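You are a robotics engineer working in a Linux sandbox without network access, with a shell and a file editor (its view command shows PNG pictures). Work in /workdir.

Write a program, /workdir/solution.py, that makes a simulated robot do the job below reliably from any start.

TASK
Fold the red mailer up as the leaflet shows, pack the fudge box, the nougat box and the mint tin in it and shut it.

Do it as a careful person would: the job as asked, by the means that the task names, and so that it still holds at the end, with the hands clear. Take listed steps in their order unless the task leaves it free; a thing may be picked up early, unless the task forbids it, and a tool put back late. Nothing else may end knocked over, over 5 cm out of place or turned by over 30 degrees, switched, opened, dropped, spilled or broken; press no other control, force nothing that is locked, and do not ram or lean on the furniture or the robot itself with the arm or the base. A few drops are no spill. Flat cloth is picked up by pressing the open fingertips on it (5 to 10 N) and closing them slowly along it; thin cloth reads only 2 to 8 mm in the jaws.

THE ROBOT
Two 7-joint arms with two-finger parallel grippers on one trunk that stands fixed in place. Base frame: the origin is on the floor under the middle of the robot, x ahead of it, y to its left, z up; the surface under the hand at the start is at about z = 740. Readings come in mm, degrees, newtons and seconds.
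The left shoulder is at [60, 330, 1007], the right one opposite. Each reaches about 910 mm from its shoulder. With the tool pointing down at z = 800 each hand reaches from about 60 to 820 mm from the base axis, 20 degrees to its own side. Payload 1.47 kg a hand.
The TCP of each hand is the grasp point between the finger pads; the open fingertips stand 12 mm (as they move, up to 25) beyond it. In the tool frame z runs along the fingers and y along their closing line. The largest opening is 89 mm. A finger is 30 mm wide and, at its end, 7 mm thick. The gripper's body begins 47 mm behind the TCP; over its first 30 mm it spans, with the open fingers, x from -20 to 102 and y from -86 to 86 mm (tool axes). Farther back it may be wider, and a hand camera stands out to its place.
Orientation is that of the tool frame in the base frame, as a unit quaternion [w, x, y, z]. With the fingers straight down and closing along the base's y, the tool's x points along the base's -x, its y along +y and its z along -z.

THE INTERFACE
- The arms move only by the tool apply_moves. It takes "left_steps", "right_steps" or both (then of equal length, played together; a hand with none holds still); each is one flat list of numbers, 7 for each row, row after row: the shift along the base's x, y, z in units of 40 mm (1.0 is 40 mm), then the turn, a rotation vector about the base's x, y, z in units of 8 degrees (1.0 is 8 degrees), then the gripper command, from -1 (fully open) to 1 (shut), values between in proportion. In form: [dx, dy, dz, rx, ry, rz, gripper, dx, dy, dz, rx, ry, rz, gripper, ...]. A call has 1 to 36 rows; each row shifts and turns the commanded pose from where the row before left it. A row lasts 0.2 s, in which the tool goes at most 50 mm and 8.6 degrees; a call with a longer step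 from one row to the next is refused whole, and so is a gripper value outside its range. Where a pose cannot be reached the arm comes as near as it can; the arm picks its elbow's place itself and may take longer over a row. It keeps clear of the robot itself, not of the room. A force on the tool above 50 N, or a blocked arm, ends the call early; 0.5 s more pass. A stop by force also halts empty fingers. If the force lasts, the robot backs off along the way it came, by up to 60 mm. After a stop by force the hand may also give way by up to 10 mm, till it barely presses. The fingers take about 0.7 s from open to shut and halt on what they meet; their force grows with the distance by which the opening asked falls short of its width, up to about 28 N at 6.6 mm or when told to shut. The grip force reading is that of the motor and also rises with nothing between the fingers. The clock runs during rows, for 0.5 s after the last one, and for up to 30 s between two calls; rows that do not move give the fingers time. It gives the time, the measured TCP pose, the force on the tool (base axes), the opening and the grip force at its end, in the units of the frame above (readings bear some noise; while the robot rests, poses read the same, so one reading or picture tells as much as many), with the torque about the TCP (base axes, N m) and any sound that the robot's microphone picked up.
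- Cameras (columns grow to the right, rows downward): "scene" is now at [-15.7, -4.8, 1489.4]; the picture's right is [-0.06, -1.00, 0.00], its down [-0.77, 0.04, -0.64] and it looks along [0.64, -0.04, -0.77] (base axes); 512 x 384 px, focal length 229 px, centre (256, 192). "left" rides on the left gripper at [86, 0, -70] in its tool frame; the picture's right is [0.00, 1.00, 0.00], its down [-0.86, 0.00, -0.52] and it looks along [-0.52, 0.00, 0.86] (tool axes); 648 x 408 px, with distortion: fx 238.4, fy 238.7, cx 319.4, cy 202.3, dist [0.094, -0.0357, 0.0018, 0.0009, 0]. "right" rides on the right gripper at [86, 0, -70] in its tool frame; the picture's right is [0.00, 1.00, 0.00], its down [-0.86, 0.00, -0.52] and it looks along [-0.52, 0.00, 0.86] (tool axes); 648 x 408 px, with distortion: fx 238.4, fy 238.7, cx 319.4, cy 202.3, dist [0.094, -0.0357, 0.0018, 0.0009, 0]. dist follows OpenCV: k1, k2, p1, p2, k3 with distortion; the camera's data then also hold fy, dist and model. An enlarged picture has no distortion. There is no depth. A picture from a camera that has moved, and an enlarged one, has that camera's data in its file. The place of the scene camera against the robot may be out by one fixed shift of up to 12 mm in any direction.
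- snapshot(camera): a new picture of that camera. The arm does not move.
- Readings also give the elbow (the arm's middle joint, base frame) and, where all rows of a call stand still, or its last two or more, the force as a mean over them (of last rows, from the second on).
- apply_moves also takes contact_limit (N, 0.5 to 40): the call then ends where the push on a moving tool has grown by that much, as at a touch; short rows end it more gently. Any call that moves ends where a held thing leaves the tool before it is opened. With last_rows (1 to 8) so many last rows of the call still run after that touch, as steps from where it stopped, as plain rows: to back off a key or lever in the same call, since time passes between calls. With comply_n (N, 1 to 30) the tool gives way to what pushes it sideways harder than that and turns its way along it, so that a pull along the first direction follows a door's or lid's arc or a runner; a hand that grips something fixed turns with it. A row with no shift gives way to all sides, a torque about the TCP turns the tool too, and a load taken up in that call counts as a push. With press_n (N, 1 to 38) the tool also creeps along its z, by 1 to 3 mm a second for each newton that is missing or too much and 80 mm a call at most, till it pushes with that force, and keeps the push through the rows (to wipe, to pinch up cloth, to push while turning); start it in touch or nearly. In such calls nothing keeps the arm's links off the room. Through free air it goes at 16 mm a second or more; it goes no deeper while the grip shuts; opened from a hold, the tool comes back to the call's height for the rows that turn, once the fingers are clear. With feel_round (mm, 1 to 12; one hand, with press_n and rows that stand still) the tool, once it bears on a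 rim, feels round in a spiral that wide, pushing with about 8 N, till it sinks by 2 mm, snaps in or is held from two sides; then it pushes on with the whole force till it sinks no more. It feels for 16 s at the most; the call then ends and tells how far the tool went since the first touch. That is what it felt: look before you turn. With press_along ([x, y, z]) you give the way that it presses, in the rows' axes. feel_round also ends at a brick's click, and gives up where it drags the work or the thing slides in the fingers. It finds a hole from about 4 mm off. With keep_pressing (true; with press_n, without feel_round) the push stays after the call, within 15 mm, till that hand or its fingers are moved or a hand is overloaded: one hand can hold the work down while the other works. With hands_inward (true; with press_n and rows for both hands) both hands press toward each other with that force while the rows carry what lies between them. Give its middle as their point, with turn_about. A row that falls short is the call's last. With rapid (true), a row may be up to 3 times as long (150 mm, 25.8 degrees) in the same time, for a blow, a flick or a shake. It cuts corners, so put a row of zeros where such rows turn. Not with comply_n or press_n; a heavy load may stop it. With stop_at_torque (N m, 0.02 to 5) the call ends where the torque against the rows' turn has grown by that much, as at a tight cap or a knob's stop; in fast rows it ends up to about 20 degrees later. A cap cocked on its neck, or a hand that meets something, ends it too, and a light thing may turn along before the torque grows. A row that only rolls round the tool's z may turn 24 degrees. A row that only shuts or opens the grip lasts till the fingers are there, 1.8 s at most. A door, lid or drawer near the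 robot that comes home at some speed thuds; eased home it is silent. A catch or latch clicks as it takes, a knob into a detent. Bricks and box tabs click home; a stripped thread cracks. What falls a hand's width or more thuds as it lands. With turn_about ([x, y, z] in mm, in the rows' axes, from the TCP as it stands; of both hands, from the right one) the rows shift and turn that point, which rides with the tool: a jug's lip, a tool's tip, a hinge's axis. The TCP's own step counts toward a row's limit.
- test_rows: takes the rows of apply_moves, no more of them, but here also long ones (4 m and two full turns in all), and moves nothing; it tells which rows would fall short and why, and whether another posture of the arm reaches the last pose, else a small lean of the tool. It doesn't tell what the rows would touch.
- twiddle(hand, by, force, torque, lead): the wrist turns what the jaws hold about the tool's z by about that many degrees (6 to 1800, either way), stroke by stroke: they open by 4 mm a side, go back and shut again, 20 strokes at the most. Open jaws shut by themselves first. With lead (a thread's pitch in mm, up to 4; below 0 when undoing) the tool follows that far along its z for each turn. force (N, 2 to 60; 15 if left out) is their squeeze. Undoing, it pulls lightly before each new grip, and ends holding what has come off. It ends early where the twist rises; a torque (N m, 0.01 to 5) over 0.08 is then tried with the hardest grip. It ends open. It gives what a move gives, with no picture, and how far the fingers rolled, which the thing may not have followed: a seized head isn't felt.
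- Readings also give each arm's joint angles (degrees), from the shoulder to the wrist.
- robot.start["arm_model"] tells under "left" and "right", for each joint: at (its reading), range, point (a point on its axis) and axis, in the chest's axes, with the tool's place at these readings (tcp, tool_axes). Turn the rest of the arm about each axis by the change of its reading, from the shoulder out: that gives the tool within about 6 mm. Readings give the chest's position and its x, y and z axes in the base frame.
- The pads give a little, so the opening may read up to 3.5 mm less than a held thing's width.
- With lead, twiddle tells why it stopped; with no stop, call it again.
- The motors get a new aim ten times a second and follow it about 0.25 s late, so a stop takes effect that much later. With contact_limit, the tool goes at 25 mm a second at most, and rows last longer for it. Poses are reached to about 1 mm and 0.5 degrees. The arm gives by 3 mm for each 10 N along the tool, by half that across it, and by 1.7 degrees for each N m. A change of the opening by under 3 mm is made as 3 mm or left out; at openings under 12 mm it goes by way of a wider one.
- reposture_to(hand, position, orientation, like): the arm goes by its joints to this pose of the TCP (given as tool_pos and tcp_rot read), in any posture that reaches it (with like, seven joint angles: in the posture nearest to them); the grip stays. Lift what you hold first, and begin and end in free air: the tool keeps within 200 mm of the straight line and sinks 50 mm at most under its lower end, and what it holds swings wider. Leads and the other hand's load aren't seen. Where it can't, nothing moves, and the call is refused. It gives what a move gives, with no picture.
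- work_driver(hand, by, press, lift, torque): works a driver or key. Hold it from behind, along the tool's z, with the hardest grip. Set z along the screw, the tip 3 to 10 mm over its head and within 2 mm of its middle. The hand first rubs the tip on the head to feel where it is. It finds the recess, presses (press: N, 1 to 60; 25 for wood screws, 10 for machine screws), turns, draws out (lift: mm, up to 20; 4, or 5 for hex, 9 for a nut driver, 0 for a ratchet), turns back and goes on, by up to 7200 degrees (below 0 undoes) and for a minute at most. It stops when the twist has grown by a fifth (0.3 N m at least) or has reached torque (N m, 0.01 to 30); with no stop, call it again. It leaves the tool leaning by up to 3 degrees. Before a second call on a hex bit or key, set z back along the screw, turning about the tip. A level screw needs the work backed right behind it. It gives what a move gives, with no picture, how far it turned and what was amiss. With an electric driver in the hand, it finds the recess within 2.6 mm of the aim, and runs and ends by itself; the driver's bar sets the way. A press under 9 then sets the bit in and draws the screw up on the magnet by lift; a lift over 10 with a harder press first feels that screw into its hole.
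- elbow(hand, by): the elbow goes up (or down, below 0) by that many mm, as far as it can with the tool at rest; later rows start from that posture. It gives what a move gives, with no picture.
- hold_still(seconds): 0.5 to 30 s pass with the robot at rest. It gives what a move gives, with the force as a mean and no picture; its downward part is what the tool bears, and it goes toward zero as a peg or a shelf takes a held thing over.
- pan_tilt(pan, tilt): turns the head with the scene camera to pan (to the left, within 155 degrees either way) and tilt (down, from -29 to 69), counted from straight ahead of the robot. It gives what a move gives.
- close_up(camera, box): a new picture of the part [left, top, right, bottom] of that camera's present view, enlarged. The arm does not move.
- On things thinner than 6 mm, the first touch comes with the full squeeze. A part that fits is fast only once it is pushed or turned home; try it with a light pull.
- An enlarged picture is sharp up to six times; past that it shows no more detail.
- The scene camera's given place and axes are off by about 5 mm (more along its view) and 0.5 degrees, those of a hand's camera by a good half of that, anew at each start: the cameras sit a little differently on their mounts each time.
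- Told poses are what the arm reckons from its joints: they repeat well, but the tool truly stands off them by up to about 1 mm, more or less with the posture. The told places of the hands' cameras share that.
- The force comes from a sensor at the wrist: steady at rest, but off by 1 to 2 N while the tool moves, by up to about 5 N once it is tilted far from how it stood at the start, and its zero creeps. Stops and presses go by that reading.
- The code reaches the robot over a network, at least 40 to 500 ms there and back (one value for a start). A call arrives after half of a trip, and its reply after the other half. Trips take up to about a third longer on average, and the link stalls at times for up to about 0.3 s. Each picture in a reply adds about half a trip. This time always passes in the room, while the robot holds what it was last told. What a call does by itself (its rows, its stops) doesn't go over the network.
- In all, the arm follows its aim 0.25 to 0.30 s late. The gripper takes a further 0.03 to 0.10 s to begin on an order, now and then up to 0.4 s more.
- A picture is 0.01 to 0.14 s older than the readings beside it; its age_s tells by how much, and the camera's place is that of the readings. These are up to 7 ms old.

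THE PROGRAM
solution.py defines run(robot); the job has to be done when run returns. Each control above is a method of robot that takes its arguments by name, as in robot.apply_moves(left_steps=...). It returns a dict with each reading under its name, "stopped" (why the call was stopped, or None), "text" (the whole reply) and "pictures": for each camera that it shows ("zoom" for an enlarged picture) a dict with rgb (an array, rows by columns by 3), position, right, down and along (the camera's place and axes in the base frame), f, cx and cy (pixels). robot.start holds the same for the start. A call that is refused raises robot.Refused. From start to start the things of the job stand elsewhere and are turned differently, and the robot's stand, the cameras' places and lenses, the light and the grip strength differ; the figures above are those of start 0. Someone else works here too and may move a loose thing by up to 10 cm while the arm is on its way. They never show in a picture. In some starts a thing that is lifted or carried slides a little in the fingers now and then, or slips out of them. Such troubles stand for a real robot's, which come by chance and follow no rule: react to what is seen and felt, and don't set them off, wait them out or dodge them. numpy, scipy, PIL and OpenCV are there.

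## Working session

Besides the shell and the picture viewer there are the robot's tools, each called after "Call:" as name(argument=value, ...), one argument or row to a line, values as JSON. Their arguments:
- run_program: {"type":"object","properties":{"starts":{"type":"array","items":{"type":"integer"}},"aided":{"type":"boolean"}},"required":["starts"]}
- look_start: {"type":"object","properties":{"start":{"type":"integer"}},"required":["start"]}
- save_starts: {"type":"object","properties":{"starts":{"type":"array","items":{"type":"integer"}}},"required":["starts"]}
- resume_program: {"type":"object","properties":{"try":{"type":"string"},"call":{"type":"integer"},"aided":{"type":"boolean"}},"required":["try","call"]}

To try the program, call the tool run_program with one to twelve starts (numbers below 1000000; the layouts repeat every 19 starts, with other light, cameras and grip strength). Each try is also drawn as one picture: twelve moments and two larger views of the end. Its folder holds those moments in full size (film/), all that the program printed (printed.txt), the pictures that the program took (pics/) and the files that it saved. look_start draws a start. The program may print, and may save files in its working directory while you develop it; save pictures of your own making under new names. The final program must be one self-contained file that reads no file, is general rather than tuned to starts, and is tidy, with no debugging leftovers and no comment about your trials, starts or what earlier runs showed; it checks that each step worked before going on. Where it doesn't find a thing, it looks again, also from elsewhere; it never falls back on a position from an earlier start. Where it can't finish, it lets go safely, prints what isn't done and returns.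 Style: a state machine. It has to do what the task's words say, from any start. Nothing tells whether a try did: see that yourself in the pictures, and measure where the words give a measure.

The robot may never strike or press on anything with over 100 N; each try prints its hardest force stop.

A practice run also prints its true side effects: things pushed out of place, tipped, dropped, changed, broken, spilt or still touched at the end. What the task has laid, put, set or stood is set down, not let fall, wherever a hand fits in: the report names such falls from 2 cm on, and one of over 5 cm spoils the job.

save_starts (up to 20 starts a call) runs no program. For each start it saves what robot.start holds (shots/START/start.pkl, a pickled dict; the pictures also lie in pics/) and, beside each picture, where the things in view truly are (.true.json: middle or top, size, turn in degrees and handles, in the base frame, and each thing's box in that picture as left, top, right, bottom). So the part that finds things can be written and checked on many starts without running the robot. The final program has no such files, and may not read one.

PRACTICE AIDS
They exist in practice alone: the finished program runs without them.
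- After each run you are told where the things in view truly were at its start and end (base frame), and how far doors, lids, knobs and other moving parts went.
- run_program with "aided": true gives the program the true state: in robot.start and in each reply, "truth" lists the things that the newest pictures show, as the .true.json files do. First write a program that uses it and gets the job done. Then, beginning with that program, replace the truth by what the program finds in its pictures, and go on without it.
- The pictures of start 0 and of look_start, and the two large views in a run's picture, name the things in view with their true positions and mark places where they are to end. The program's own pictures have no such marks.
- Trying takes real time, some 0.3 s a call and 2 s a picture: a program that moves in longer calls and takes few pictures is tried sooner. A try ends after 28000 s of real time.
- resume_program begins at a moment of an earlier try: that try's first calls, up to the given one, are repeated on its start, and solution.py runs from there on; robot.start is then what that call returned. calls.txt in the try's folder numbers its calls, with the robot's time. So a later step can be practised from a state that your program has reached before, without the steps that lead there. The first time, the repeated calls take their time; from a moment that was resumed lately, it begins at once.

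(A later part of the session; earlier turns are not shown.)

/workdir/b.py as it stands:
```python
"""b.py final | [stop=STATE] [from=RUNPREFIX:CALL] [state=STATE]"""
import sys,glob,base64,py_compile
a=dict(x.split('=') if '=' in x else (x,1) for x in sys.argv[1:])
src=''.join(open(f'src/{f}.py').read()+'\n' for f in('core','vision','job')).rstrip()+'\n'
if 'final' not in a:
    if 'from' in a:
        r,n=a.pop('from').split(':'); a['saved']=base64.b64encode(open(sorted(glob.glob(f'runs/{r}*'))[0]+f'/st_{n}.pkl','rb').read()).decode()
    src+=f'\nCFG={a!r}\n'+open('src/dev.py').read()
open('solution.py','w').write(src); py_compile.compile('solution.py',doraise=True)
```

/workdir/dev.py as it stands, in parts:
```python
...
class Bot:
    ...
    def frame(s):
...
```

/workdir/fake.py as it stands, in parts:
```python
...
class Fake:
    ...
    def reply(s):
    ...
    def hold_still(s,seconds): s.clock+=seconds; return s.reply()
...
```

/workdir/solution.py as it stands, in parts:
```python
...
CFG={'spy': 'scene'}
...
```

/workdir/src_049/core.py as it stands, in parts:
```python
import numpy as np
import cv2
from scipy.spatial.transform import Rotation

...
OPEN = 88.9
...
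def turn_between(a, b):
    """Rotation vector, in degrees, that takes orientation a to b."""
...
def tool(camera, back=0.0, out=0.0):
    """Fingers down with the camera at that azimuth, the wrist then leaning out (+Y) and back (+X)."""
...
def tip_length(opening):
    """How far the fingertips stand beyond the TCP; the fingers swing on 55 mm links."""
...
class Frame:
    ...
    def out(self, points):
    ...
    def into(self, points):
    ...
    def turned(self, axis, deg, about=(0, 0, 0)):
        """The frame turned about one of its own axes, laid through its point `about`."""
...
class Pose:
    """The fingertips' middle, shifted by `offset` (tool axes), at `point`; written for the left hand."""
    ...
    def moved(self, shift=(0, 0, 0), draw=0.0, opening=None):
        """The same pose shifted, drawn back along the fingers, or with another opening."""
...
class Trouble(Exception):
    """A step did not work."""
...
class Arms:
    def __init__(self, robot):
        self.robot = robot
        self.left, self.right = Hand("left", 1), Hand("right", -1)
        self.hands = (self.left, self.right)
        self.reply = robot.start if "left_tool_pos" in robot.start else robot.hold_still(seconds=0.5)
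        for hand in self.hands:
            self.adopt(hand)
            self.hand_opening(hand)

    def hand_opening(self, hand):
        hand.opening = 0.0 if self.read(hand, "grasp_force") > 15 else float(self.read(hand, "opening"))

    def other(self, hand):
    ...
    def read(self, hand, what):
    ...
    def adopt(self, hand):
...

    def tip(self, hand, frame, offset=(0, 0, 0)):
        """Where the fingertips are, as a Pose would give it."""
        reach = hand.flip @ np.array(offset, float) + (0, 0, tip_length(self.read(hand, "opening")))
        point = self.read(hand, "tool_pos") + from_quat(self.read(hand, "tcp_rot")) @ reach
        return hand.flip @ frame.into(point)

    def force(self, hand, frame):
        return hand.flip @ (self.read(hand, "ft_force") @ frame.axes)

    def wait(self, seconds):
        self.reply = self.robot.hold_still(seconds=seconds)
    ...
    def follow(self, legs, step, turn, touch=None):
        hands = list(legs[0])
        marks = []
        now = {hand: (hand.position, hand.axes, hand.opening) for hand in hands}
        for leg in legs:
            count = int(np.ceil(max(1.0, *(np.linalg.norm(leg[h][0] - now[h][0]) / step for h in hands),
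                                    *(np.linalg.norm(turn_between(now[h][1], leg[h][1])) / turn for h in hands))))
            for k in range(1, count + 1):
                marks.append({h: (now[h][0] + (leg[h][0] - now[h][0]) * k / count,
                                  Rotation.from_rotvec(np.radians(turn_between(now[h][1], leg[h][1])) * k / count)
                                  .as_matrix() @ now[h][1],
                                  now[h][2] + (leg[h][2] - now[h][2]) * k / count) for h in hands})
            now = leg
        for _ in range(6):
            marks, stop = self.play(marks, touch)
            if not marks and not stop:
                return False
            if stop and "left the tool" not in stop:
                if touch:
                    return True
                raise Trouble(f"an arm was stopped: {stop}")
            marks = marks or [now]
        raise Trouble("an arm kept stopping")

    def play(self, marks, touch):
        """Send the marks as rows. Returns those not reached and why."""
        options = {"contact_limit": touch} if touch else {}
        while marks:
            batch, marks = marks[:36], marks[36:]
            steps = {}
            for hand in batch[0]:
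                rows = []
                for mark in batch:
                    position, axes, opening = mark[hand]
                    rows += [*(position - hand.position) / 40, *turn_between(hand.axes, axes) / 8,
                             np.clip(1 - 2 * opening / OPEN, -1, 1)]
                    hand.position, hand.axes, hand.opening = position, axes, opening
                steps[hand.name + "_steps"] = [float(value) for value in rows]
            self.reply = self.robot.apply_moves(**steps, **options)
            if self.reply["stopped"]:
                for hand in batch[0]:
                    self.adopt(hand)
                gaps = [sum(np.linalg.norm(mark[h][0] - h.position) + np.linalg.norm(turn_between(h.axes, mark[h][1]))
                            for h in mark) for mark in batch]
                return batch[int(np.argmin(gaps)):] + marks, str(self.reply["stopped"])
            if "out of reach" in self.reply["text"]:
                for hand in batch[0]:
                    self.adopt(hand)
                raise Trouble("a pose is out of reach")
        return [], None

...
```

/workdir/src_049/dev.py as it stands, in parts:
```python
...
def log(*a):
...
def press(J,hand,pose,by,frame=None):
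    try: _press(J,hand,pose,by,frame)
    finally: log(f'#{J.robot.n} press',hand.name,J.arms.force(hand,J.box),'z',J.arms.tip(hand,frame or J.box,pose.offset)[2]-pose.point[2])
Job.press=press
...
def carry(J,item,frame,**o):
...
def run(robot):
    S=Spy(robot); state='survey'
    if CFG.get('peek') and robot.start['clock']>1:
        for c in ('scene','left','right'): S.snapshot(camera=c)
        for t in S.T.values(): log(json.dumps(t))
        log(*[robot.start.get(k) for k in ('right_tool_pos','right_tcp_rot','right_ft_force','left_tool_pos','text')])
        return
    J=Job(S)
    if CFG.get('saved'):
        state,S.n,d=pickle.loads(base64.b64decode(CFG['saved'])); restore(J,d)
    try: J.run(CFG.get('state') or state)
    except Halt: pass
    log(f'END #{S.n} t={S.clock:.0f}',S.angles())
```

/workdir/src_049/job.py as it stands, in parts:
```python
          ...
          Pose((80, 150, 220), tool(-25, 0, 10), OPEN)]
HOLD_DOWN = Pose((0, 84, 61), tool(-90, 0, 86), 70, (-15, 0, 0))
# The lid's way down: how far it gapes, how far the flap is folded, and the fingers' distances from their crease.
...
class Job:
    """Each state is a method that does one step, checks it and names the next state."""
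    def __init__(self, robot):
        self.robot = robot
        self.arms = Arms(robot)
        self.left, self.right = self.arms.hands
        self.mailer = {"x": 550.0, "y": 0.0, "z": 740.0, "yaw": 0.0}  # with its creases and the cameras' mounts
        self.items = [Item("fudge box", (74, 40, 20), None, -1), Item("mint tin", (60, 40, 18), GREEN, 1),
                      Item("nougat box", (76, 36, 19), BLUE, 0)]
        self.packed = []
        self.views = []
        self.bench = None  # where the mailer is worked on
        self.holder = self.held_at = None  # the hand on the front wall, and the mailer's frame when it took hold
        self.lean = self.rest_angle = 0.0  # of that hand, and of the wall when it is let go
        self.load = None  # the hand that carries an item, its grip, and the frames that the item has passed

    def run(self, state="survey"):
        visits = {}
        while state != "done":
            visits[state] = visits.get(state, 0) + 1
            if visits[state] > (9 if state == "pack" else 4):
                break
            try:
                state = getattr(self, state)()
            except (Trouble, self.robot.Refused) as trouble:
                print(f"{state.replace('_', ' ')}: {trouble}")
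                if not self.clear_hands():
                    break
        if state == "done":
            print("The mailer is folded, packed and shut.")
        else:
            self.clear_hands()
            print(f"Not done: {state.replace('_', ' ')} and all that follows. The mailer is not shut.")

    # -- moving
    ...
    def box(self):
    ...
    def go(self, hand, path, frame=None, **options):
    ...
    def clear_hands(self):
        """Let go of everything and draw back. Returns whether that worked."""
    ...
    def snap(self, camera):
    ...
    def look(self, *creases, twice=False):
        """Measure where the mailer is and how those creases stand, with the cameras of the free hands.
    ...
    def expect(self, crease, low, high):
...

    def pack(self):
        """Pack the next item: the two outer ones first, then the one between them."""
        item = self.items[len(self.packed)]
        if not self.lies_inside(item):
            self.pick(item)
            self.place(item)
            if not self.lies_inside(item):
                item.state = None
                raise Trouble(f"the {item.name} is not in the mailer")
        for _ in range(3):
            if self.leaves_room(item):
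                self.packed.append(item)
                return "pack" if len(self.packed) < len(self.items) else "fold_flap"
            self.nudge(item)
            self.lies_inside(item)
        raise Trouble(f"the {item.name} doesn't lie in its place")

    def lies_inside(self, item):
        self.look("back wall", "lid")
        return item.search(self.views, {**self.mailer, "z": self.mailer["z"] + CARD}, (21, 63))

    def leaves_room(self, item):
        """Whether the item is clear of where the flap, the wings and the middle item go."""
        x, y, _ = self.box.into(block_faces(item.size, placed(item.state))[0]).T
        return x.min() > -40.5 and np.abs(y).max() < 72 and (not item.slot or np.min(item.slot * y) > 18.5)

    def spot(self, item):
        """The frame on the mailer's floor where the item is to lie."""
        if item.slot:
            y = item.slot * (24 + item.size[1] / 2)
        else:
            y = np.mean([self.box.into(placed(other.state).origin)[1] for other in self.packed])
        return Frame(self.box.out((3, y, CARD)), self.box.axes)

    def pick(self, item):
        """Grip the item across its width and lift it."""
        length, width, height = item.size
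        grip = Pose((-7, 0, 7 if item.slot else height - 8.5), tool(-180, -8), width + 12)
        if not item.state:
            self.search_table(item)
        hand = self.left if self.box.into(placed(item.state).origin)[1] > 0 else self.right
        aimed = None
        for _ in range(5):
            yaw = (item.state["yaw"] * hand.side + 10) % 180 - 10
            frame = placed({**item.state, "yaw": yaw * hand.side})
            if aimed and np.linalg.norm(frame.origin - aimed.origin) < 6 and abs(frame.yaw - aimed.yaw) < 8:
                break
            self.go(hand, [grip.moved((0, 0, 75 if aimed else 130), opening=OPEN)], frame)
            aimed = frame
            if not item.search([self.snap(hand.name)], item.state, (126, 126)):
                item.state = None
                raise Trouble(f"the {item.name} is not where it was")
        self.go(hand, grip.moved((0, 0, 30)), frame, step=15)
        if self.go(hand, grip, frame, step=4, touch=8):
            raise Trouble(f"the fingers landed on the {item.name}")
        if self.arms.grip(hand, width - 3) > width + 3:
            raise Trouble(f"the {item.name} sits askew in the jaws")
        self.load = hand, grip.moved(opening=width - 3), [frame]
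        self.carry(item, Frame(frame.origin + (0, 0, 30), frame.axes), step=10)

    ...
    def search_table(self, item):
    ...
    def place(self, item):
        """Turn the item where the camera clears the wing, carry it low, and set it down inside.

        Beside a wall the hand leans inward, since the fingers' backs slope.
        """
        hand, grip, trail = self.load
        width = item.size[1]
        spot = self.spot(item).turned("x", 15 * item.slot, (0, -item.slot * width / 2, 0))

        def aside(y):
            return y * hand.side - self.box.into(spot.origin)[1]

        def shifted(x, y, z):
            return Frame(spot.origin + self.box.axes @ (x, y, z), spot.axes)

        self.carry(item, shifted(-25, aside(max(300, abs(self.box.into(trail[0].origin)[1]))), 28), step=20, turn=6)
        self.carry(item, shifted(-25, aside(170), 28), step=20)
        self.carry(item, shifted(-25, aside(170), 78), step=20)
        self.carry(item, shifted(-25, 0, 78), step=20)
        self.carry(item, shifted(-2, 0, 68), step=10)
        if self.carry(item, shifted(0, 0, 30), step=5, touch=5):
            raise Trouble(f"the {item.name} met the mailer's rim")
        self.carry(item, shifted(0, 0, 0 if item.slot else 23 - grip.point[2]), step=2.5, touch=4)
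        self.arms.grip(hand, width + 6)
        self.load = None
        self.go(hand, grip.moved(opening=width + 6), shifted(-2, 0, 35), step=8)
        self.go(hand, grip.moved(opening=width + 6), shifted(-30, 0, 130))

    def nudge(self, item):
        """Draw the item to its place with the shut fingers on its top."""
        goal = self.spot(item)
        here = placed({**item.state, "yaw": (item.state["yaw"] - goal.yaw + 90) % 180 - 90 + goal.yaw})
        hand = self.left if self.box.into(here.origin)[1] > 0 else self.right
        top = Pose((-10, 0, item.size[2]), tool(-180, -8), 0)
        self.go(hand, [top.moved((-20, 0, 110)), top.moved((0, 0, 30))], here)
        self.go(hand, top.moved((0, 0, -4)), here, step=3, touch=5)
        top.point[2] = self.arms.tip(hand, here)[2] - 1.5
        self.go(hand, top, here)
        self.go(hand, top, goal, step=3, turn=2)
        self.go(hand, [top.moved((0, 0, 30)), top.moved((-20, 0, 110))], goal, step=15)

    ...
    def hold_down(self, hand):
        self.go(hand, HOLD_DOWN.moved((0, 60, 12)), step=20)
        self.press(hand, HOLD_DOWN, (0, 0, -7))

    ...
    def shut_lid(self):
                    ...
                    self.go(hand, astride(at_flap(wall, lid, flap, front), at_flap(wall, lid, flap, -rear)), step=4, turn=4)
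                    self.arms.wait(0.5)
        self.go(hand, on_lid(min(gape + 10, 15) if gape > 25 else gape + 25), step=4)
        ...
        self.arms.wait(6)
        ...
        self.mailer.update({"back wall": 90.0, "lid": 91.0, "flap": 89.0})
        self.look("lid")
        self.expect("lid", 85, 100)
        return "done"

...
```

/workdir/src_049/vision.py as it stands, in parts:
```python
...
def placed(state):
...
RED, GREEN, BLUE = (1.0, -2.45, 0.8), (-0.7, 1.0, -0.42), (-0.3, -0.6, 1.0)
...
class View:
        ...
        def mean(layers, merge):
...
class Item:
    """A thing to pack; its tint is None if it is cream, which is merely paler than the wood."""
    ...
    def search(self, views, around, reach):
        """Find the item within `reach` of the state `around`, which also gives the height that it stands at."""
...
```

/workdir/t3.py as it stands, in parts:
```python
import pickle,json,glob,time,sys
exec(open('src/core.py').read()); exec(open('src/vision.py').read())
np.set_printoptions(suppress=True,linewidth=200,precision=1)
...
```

View /workdir/runs/002_start5/pics/001_zoom.png

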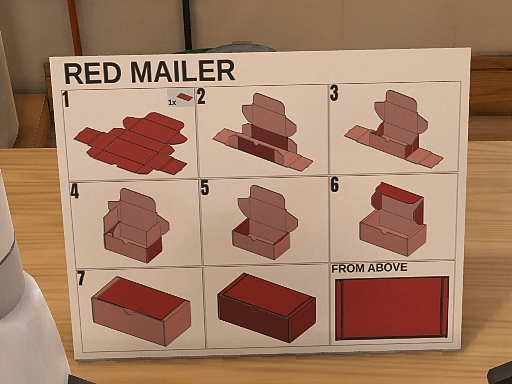

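```bash
cd /workdir && python3 - <<'E'
import re
def sub(f,a,b,n=1):
    s=open(f).read(); assert s.count(a)==n,(f,a,s.count(a)); open(f,'w').write(s.replace(a,b))
c='src/core.py'; j='src/job.py'
sub(c,'''            if self.reply["stopped"]:
                for hand in batch[0]:
                    self.adopt(hand)
                gaps = [sum(np.linalg.norm(mark[h][0] - h.position) + np.linalg.norm(turn_between(h.axes, mark[h][1]))
                            for h in mark) for mark in batch]
                return batch[int(np.argmin(gaps)):] + marks, str(self.reply["stopped"])
''','''            if self.reply["stopped"]:
                aims = {hand: (hand.position, hand.axes, hand.opening) for hand in self.hands}
                for hand in self.hands:  # a stop also ends the press of a hand that holds still
                    self.adopt(hand)
                gaps = [sum(np.linalg.norm(mark[h][0] - h.position) + np.linalg.norm(turn_between(h.axes, mark[h][1]))
                            for h in mark) for mark in batch]
                return [{**aims, **mark} for mark in batch[int(np.argmin(gaps)):] + marks], str(self.reply["stopped"])
''')
sub(c,'''            if not marks and not stop:
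                return False
            if stop and "left the tool" not in stop:
                if touch:
                    return True
                raise Trouble(f"an arm was stopped: {stop}")
            marks = marks or [now]
''','''            if not stop:
                return False
            if "left the tool" not in stop:
                if touch:
                    return True
                raise Trouble(f"an arm was stopped: {stop}")
''')
sub(c,'''            self.adopt(hand)
            self.hand_opening(hand)

    def hand_opening(self, hand):
        hand.opening = 0.0 if self.read(hand, "grasp_force") > 15 else float(self.read(hand, "opening"))
''','''            self.adopt(hand)
            hand.opening = float(self.read(hand, "opening"))
''')
sub(c,'''        self.reply = robot.start if "left_tool_pos" in robot.start else robot.hold_still(seconds=0.5)
''','''        self.reply = robot.start
''')
sub(c,'''    def force(self, hand, frame):
        return hand.flip @ (self.read(hand, "ft_force") @ frame.axes)

''','')
sub(c,'''    def tip(self, hand, frame, offset=(0, 0, 0)):
        """Where the fingertips are, as a Pose would give it."""
        reach = hand.flip @ np.array(offset, float) + (0, 0, tip_length(self.read(hand, "opening")))
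''','''    def tip(self, hand, frame):
        """Where the fingertips are, as a Pose would give it."""
        reach = (0, 0, tip_length(self.read(hand, "opening")))
''')
sub('src/dev.py','''    finally: log(f'#{J.robot.n} press',hand.name,J.arms.force(hand,J.box),'z',J.arms.tip(hand,frame or J.box,pose.offset)[2]-pose.point[2])''',
 '''    finally: log(f'#{J.robot.n} press',hand.name,hand.flip@(J.arms.read(hand,'ft_force')@J.box.axes))''')
sub('src/dev.py','''    J=Job(S)
''','''    if 'left_tool_pos' not in S.start: S.start=S.hold_still(seconds=0.5)
    J=Job(S)
''')
sub('src/dev.py','''    try: J.run(CFG.get('state') or state)''','''    J.state=CFG.get('state') or state
    try: J.run()''')
sub(j,'''    def run(self, state="survey"):
        visits = {}
        while state != "done":
            visits[state] = visits.get(state, 0) + 1
            if visits[state] > (9 if state == "pack" else 4):
                break
            try:
                state = getattr(self, state)()
            except (Trouble, self.robot.Refused) as trouble:
                print(f"{state.replace('_', ' ')}: {trouble}")
                if not self.clear_hands():
                    break
        if state == "done":
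            print("The mailer is folded, packed and shut.")
        else:
            self.clear_hands()
            print(f"Not done: {state.replace('_', ' ')} and all that follows. The mailer is not shut.")
''','''    def run(self):
        visits = Counter()
        while self.state != "done" and visits[self.state] < (12 if self.state == "pack" else 4):
            visits[self.state] += 1
            try:
                self.state = getattr(self, self.state)()
            except (Trouble, self.robot.Refused) as trouble:
                print(f"{self.state.replace('_', ' ')}: {trouble}")
                if not self.clear_hands():
                    break
        if self.state == "done":
            print("The mailer is folded, packed and shut.")
        else:
            self.clear_hands()
            print(f"Not done: {self.state.replace('_', ' ')} and all that follows. The mailer is not shut.")
''')
sub(j,'''        self.robot = robot
        self.arms = Arms(robot)
''','''        self.robot = robot
        self.state = "survey"
        self.arms = Arms(robot)
''')
sub(c,'import numpy as np\nimport cv2\n','''"""Fold the red mailer, pack the fudge box, the nougat box and the mint tin in it, and shut it.

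The hands' cameras fit a hinged model of the blank to its red outline, which tells where the mailer is and how each
crease stands. Every fold is made past its final angle, since card springs back. Lengths are mm, angles degrees.
"""
from collections import Counter

import cv2
import numpy as np
''')
# listed order
sub(j,'''Item("fudge box", (74, 40, 20), None, -1), Item("mint tin", (60, 40, 18), GREEN, 1),
                      Item("nougat box", (76, 36, 19), BLUE, 0)]''','''Item("fudge box", (74, 40, 20), None, -1), Item("nougat box", (76, 36, 19), BLUE, 1),
                      Item("mint tin", (60, 40, 18), GREEN, 0)]''')
sub(j,'''(not item.slot or np.min(item.slot * y) > 18.5)''','''(not item.slot or np.min(item.slot * y) > 59 - item.size[1])''')
sub(j,'''            y = item.slot * (24 + item.size[1] / 2)
        else:
            y = np.mean([self.box.into(placed(other.state).origin)[1] for other in self.packed])
''','''            y = item.slot * (64 - item.size[1] / 2)
        else:
            y = np.mean([self.box.into(placed(other.state).origin)[1] - other.slot * other.size[1] / 2
                         for other in self.packed])
''')
sub(j,'''        length, width, height = item.size
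        grip = Pose((-7, 0, 7 if item.slot else height - 8.5), tool(-180, -8), width + 12)
''','''        width = item.size[1]
        grip = Pose((-7, 0, 7 if item.slot else 8.5), tool(-180, -8), width + 12)
''')
sub(j,'''        self.carry(item, shifted(-25, aside(max(300, abs(self.box.into(trail[0].origin)[1]))), 28), step=20, turn=6)
''','''        slant = np.clip((trail[0].yaw - spot.yaw) * hand.side, 0, 25) * hand.side
        self.carry(item, shifted(-25, aside(300), 28).turned("z", slant), step=20, turn=6)
''')
sub(j,'self.press(hand, HOLD_DOWN, (0, 0, -7))','self.press(hand, HOLD_DOWN, (0, 0, -10))')
sub(j,'''        self.look("lid")
        self.expect("lid", 85, 100)
''','''        self.look("lid", "flap")
        self.expect("lid", 85, 140)
        self.expect("flap", 78, 140)
''')
E
cat clm.py | head -60
```

```text
"""clearance of the hands from lid, wings and flap while packing"""
import sys
exec(open('sim.py').read().split("LO=np.array")[0])
from multiprocessing import Pool
def one(s):
    F,J=simulate(s); T=truth(s)
    M={**J.mailer,'back wall':90,'lid':2,'flap':1,'left wing':0,'right wing':0}
    faces=mailer_faces(M)[::2]; sel=[f for f,n in zip(faces,PANELS) if n in('lid','flap','left wing','right wing')]
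    P=rim_weights(sel,5.)[0]@np.vstack(sel); box=placed(M); res=[]
    for tag,tr in F.trace:
        if tag!='pack': continue
        for h,(q,p,R,op,err) in tr.items():
            d=box_dist((P-p)@R,hand_boxes(op)); b=box.into(p)
            if abs(b[1])>90: res.append((d,h[0],np.round(b)))
    d,h,b=min(res,key=lambda r:r[0])
    its=' '.join(f"{it.name[:4]}{np.round(box.into(T[it.name]['centre'])[:2]).astype(int)}/{(T[it.name]['yaw']*np.sign(box.into(T[it.name]['centre'])[1])+10)%180-10:.0f}" for it in J.items)
    return f"{s} min {d:.0f} {h} at {b} | {its}"
if __name__=='__main__':
    for r in Pool(4).imap(one,[int(a) for a in sys.argv[1:]] or range(19)): print(r,flush=True)
```

```bash
cd /workdir && grep -n "start" fake.py | head -5; (timeout 570 python3 clm.py 2>&1 | tail -20)
```

```text
35:    def __init__(s,start):
36:        s.s0=pickle.load(open(f'/workdir/shots/{start}/start.pkl','rb')); s.arm={h:Arm(s.s0['arm_model'][h]) for h in('left','right')}
37:        s.clock=0; s.trace=[]; s.tag=''; s.start={**s.s0,**s.reply(),'pictures':s.s0['pictures']}
0 min 18 r at [ -38. -109.  172.] | fudg[  32 -303]/114 noug[123 267]/16 mint[ 168 -274]/104
1 min 18 r at [ -38. -109.  172.] | fudg[ -32 -302]/68 noug[ 16 348]/115 mint[  39 -297]/87
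2 min 18 r at [ -38. -109.  172.] | fudg[  84 -322]/95 noug[115 319]/14 mint[ 157 -303]/104
3 min 18 r at [ -38. -109.  172.] | fudg[  52 -306]/77 noug[111 278]/24 mint[ 166 -278]/87
4 min 18 r at [ -38. -109.  172.] | fudg[  37 -293]/120 noug[128 292]/122 mint[ 133 -288]/118
5 min 18 r at [ -38. -109.  172.] | fudg[  40 -343]/88 noug[138 312]/79 mint[ 160 -335]/85
6 min 18 r at [ -38. -109.  172.] | fudg[ -71 -296]/92 noug[-33 299]/83 mint[   1 -310]/75
7 min 18 r at [ -38. -109.  172.] | fudg[  21 -288]/111 noug[ 71 287]/127 mint[ 113 -310]/102
8 min 18 r at [ -38. -109.  172.] | fudg[   5 -283]/104 noug[ 75 266]/169 mint[  72 -272]/88
9 min 18 r at [ -38. -109.  172.] | fudg[   8 -297]/91 noug[107 289]/145 mint[ 131 -287]/75
10 min 18 r at [ -38. -109.  172.] | fudg[  35 -297]/83 noug[ 81 298]/136 mint[ 141 -312]/87
11 min 18 r at [ -38. -109.  172.] | fudg[ -58 -292]/106 noug[-31 292]/122 mint[  18 -298]/96
12 min 18 r at [ -38. -109.  172.] | fudg[  58 -280]/98 noug[110 277]/98 mint[ 126 -271]/103
13 min 10 r at [  73. -250.   29.] | fudg[  74 -260]/83 noug[112 261]/133 mint[ 144 -299]/96
14 min 18 r at [ -38. -109.  172.] | fudg[  -4 -324]/105 noug[ 67 299]/77 mint[ 112 -293]/65
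15 min 18 r at [ -38. -109.  172.] | fudg[  48 -299]/72 noug[127 290]/13 mint[ 143 -298]/71
16 min 18 r at [ -38. -109.  172.] | fudg[  10 -286]/75 noug[ 50 287]/67 mint[  98 -292]/97
17 min 18 r at [ -38. -109.  172.] | fudg[ -74 -323]/124 noug[ 34 314]/-9 mint[  19 -312]/68
18 min 18 r at [ -38. -109.  172.] | fudg[  39 -310]/96 noug[ 96 333]/1 mint[ 121 -292]/102
```

```bash
cd /workdir && nproc && (for g in "0 1 2 3 4" "5 6 7 8 9" "10 11 12 13 14" "15 16 17 18"; do timeout 560 python3 sim.py $g 2>&1 & done; wait) | sort -n | grep -o '^[0-9]* \|pack[^|]*\|Error.*' | tr '\n' ' '
```

```text
2
0  1  2  3  4  5  6  7  8  9  10  11  12  13  14  15  16  17  18  
```

```bash
cd /workdir && python3 - <<'E'
def sub(f,a,b,n=1):
    s=open(f).read(); assert s.count(a)==n,(f,a,s.count(a)); open(f,'w').write(s.replace(a,b))
j='src/job.py'
s=open(j).read()
a=s.index('    def pack(self):'); b=s.index('    def lies_inside(self')
s=s[:a]+'''    def pack(self):
        """Pack the next item: the two outer ones first, then the one between them."""
        item = self.items[len(self.packed)]
        if not self.lies_inside(item):
            hand, frame = self.hover(item)
            x, y, _ = self.box.into(frame.origin)
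            if abs(y) < 240 and -50 < x < 130:  # the hand's camera would meet the wing
                self.nudge(item, Frame(frame.origin, self.box.axes),
                           Frame(self.box.out((x, 285 * hand.side, 0)), self.box.axes))
                return "pack"
            self.pick(item, hand, frame)
            self.place(item)
            if not self.lies_inside(item):
                item.state = None
                raise Trouble(f"the {item.name} is not in the mailer")
        for _ in range(3):
            if self.leaves_room(item):
                self.packed.append(item)
                return "pack" if len(self.packed) < len(self.items) else "fold_flap"
            goal = self.spot(item)
            self.nudge(item, placed({**item.state, "yaw": (item.state["yaw"] - goal.yaw + 90) % 180 - 90 + goal.yaw}), goal)
            self.lies_inside(item)
        raise Trouble(f"the {item.name} doesn't lie in its place")

'''+s[b:]
a=s.index('    def pick(self, item):'); b=s.index('        self.go(hand, grip.moved((0, 0, 30)), frame, step=15)')
s=s[:a]+'''    def hand_for(self, frame):
        return self.left if self.box.into(frame.origin)[1] > 0 else self.right

    def hover(self, item):
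        """Follow the item with a hand over it, till it lies where it was last seen. Returns the hand and its frame."""
        if not item.state:
            self.search_table(item)
        hand, aimed = self.hand_for(placed(item.state)), None
        for _ in range(5):
            yaw = (item.state["yaw"] * hand.side + 10) % 180 - 10
            frame = placed({**item.state, "yaw": yaw * hand.side})
            if aimed and np.linalg.norm(frame.origin - aimed.origin) < 6 and abs(frame.yaw - aimed.yaw) < 8:
                break
            self.go(hand, Pose((-7, 0, 82 if aimed else 137), OVER_ITEM, OPEN), frame)
            aimed = frame
            if not item.search([self.snap(hand.name)], item.state, (126, 126)):
                item.state = None
                raise Trouble(f"the {item.name} is not where it was")
        return hand, frame

    def pick(self, item, hand, frame):
        """Grip the item across its width and lift it."""
        width = item.size[1]
        grip = Pose((-7, 0, 7 if item.slot else 8.5), OVER_ITEM, width + 12)
'''+s[b:]
a=s.index('    def nudge(self, item):'); b=s.index('        self.go(hand, [top.moved((-20, 0, 110)), top.moved((0, 0, 30))], here)')
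s=s[:a]+'''    def nudge(self, item, here, goal):
        """Draw the item from one frame to the other with the shut fingers on its top."""
        hand = self.hand_for(here)
        top = Pose((-10, 0, item.size[2]), OVER_ITEM, 0)
'''+s[b:]
s=s.replace('''HOLD_DOWN = Pose(''','''OVER_ITEM = tool(-180, -8)
HOLD_DOWN = Pose(''')
open(j,'w').write(s)
E
sed -n '/def pack(self)/,/def lid_frame/p' src/job.py; grep -n "J.nudge\|J.place" sim.py
```

```text
    def pack(self):
        """Pack the next item: the two outer ones first, then the one between them."""
        item = self.items[len(self.packed)]
        if not self.lies_inside(item):
            hand, frame = self.hover(item)
            x, y, _ = self.box.into(frame.origin)
            if abs(y) < 240 and -50 < x < 130:  # the hand's camera would meet the wing
                self.nudge(item, Frame(frame.origin, self.box.axes),
                           Frame(self.box.out((x, 285 * hand.side, 0)), self.box.axes))
                return "pack"
            self.pick(item, hand, frame)
            self.place(item)
            if not self.lies_inside(item):
                item.state = None
                raise Trouble(f"the {item.name} is not in the mailer")
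        for _ in range(3):
            if self.leaves_room(item):
                self.packed.append(item)
                return "pack" if len(self.packed) < len(self.items) else "fold_flap"
            goal = self.spot(item)
            self.nudge(item, placed({**item.state, "yaw": (item.state["yaw"] - goal.yaw + 90) % 180 - 90 + goal.yaw}), goal)
            self.lies_inside(item)
        raise Trouble(f"the {item.name} doesn't lie in its place")

    def lies_inside(self, item):
        self.look("back wall", "lid")
        return item.search(self.views, {**self.mailer, "z": self.mailer["z"] + CARD}, (21, 63))

    def leaves_room(self, item):
        """Whether the item is clear of where the flap, the wings and the middle item go."""
        x, y, _ = self.box.into(block_faces(item.size, placed(item.state))[0]).T
        return x.min() > -40.5 and np.abs(y).max() < 72 and (not item.slot or np.min(item.slot * y) > 59 - item.size[1])

    def spot(self, item):
        """The frame on the mailer's floor where the item is to lie."""
        if item.slot:
            y = item.slot * (64 - item.size[1] / 2)
        else:
            y = np.mean([self.box.into(placed(other.state).origin)[1] - other.slot * other.size[1] / 2
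                         for other in self.packed])
        return Frame(self.box.out((3, y, CARD)), self.box.axes)

    def hand_for(self, frame):
        return self.left if self.box.into(frame.origin)[1] > 0 else self.right

    def hover(self, item):
        """Follow the item with a hand over it, till it lies where it was last seen. Returns the hand and its frame."""
        if not item.state:
            self.search_table(item)
        hand, aimed = self.hand_for(placed(item.state)), None
        for _ in range(5):
            yaw = (item.state["yaw"] * hand.side + 10) % 180 - 10
            frame = placed({**item.state, "yaw": yaw * hand.side})
            if aimed and np.linalg.norm(frame.origin - aimed.origin) < 6 and abs(frame.yaw - aimed.yaw) < 8:
                break
            self.go(hand, Pose((-7, 0, 82 if aimed else 137), OVER_ITEM, OPEN), frame)
            aimed = frame
            if not item.search([self.snap(hand.name)], item.state, (126, 126)):
                item.state = None
                raise Trouble(f"the {item.name} is not where it was")
        return hand, frame

    def pick(self, item, hand, frame):
        """Grip the item across its width and lift it."""
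        width = item.size[1]
        grip = Pose((-7, 0, 7 if item.slot else 8.5), OVER_ITEM, width + 12)
        self.go(hand, grip.moved((0, 0, 30)), frame, step=15)
        if self.go(hand, grip, frame, step=4, touch=8):
            raise Trouble(f"the fingers landed on the {item.name}")
        if self.arms.grip(hand, width - 3) > width + 3:
            raise Trouble(f"the {item.name} sits askew in the jaws")
        self.load = hand, grip.moved(opening=width - 3), [frame]
        self.carry(item, Frame(frame.origin + (0, 0, 30), frame.axes), step=10)

    def carry(self, item, frame, **options):
        """Bring the item onto that frame. Returns whether it touched something."""
        hand, grip, trail = self.load
        touched = self.go(hand, grip, frame, **options)
        trail += [] if touched else [frame]
        if self.arms.read(hand, "grasp_force") < 1.5 and self.arms.read(hand, "opening") < grip.opening + 1:
            self.load = None
            raise Trouble(f"the {item.name} is not in the jaws")
        return touched

    def search_table(self, item):
        for shift in ((30, 0, 0), (130, 130, 30)):
            self.both(SURVEY[1].moved(shift), self.box)
            views = [self.snap(hand.name) for hand in self.arms.hands]
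            self.both(LOOK, self.box)
            if item.search(views, {**self.mailer, "x": self.mailer["x"] + 150}, (230, 520)):
                return
        raise Trouble(f"the {item.name} is not to be seen")

    def put_back(self):
        """Take the item back the way it came."""
        (hand, grip, trail), self.load = self.load, None
        for frame in trail[:0:-1]:
            self.go(hand, grip, frame, step=15, turn=6)
        self.go(hand, grip, trail[0], step=3, touch=4)

    def place(self, item):
        """Turn the item where the camera clears the wing, carry it low, and set it down inside.

        Beside a wall the hand leans inward, since the fingers' backs slope.
        """
        hand, grip, trail = self.load
        width = item.size[1]
        spot = self.spot(item).turned("x", 15 * item.slot, (0, -item.slot * width / 2, 0))

        def aside(y):
            return y * hand.side - self.box.into(spot.origin)[1]

        def shifted(x, y, z):
            return Frame(spot.origin + self.box.axes @ (x, y, z), spot.axes)

        slant = np.clip((trail[0].yaw - spot.yaw) * hand.side, 0, 25) * hand.side
        self.carry(item, shifted(-25, aside(300), 28).turned("z", slant), step=20, turn=6)
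        self.carry(item, shifted(-25, aside(170), 28), step=20)
        self.carry(item, shifted(-25, aside(170), 78), step=20)
        self.carry(item, shifted(-25, 0, 78), step=20)
        self.carry(item, shifted(-2, 0, 68), step=10)
        if self.carry(item, shifted(0, 0, 30), step=5, touch=5):
            raise Trouble(f"the {item.name} met the mailer's rim")
        self.carry(item, shifted(0, 0, 0 if item.slot else 23 - grip.point[2]), step=2.5, touch=4)
        self.arms.grip(hand, width + 6)
        self.load = None
        self.go(hand, grip.moved(opening=width + 6), shifted(-2, 0, 35), step=8)
        self.go(hand, grip.moved(opening=width + 6), shifted(-30, 0, 130))

    def nudge(self, item, here, goal):
        """Draw the item from one frame to the other with the shut fingers on its top."""
        hand = self.hand_for(here)
        top = Pose((-10, 0, item.size[2]), OVER_ITEM, 0)
        self.go(hand, [top.moved((-20, 0, 110)), top.moved((0, 0, 30))], here)
        self.go(hand, top.moved((0, 0, -4)), here, step=3, touch=5)
        top.point[2] = self.arms.tip(hand, here)[2] - 1.5
        self.go(hand, top, here)
        self.go(hand, top, goal, step=3, turn=2)
        self.go(hand, [top.moved((0, 0, 30)), top.moved((-20, 0, 110))], goal, step=15)

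    # -- states: shutting

    def lid_frame(self):
19:    done=[]; p0=J.place; n0=J.nudge
20:    J.place=lambda it:(p0(it),done.append(it)); J.nudge=lambda it:(n0(it),done.append(it))
```

```bash
cd /workdir && python3 - <<'E'
def sub(f,a,b,n=1):
    s=open(f).read(); assert s.count(a)==n,(f,a,s.count(a)); open(f,'w').write(s.replace(a,b))
sub('src/job.py','''        self.go(hand, [top.moved((0, 0, 30)), top.moved((-20, 0, 110))], goal, step=15)
''','''        self.go(hand, [top.moved((0, 0, 30)), top.moved((-20, 0, 110))], goal, step=15)
        item.state.update(x=goal.origin[0], y=goal.origin[1])
''')
sub('sim.py','J.nudge=lambda it:(n0(it),done.append(it))','J.nudge=lambda it,*a:(n0(it,*a),done.append(it))')
E
timeout 300 python3 sim.py 6 13 && python3 b.py
```

```text
6 [340. 107.] 679s find_edge l q4=168 | align l q4=171 | align r q3=175 | raise_back_wall r q3=175 | make_room r q3=172
13 [450.  21.] 665s 
```

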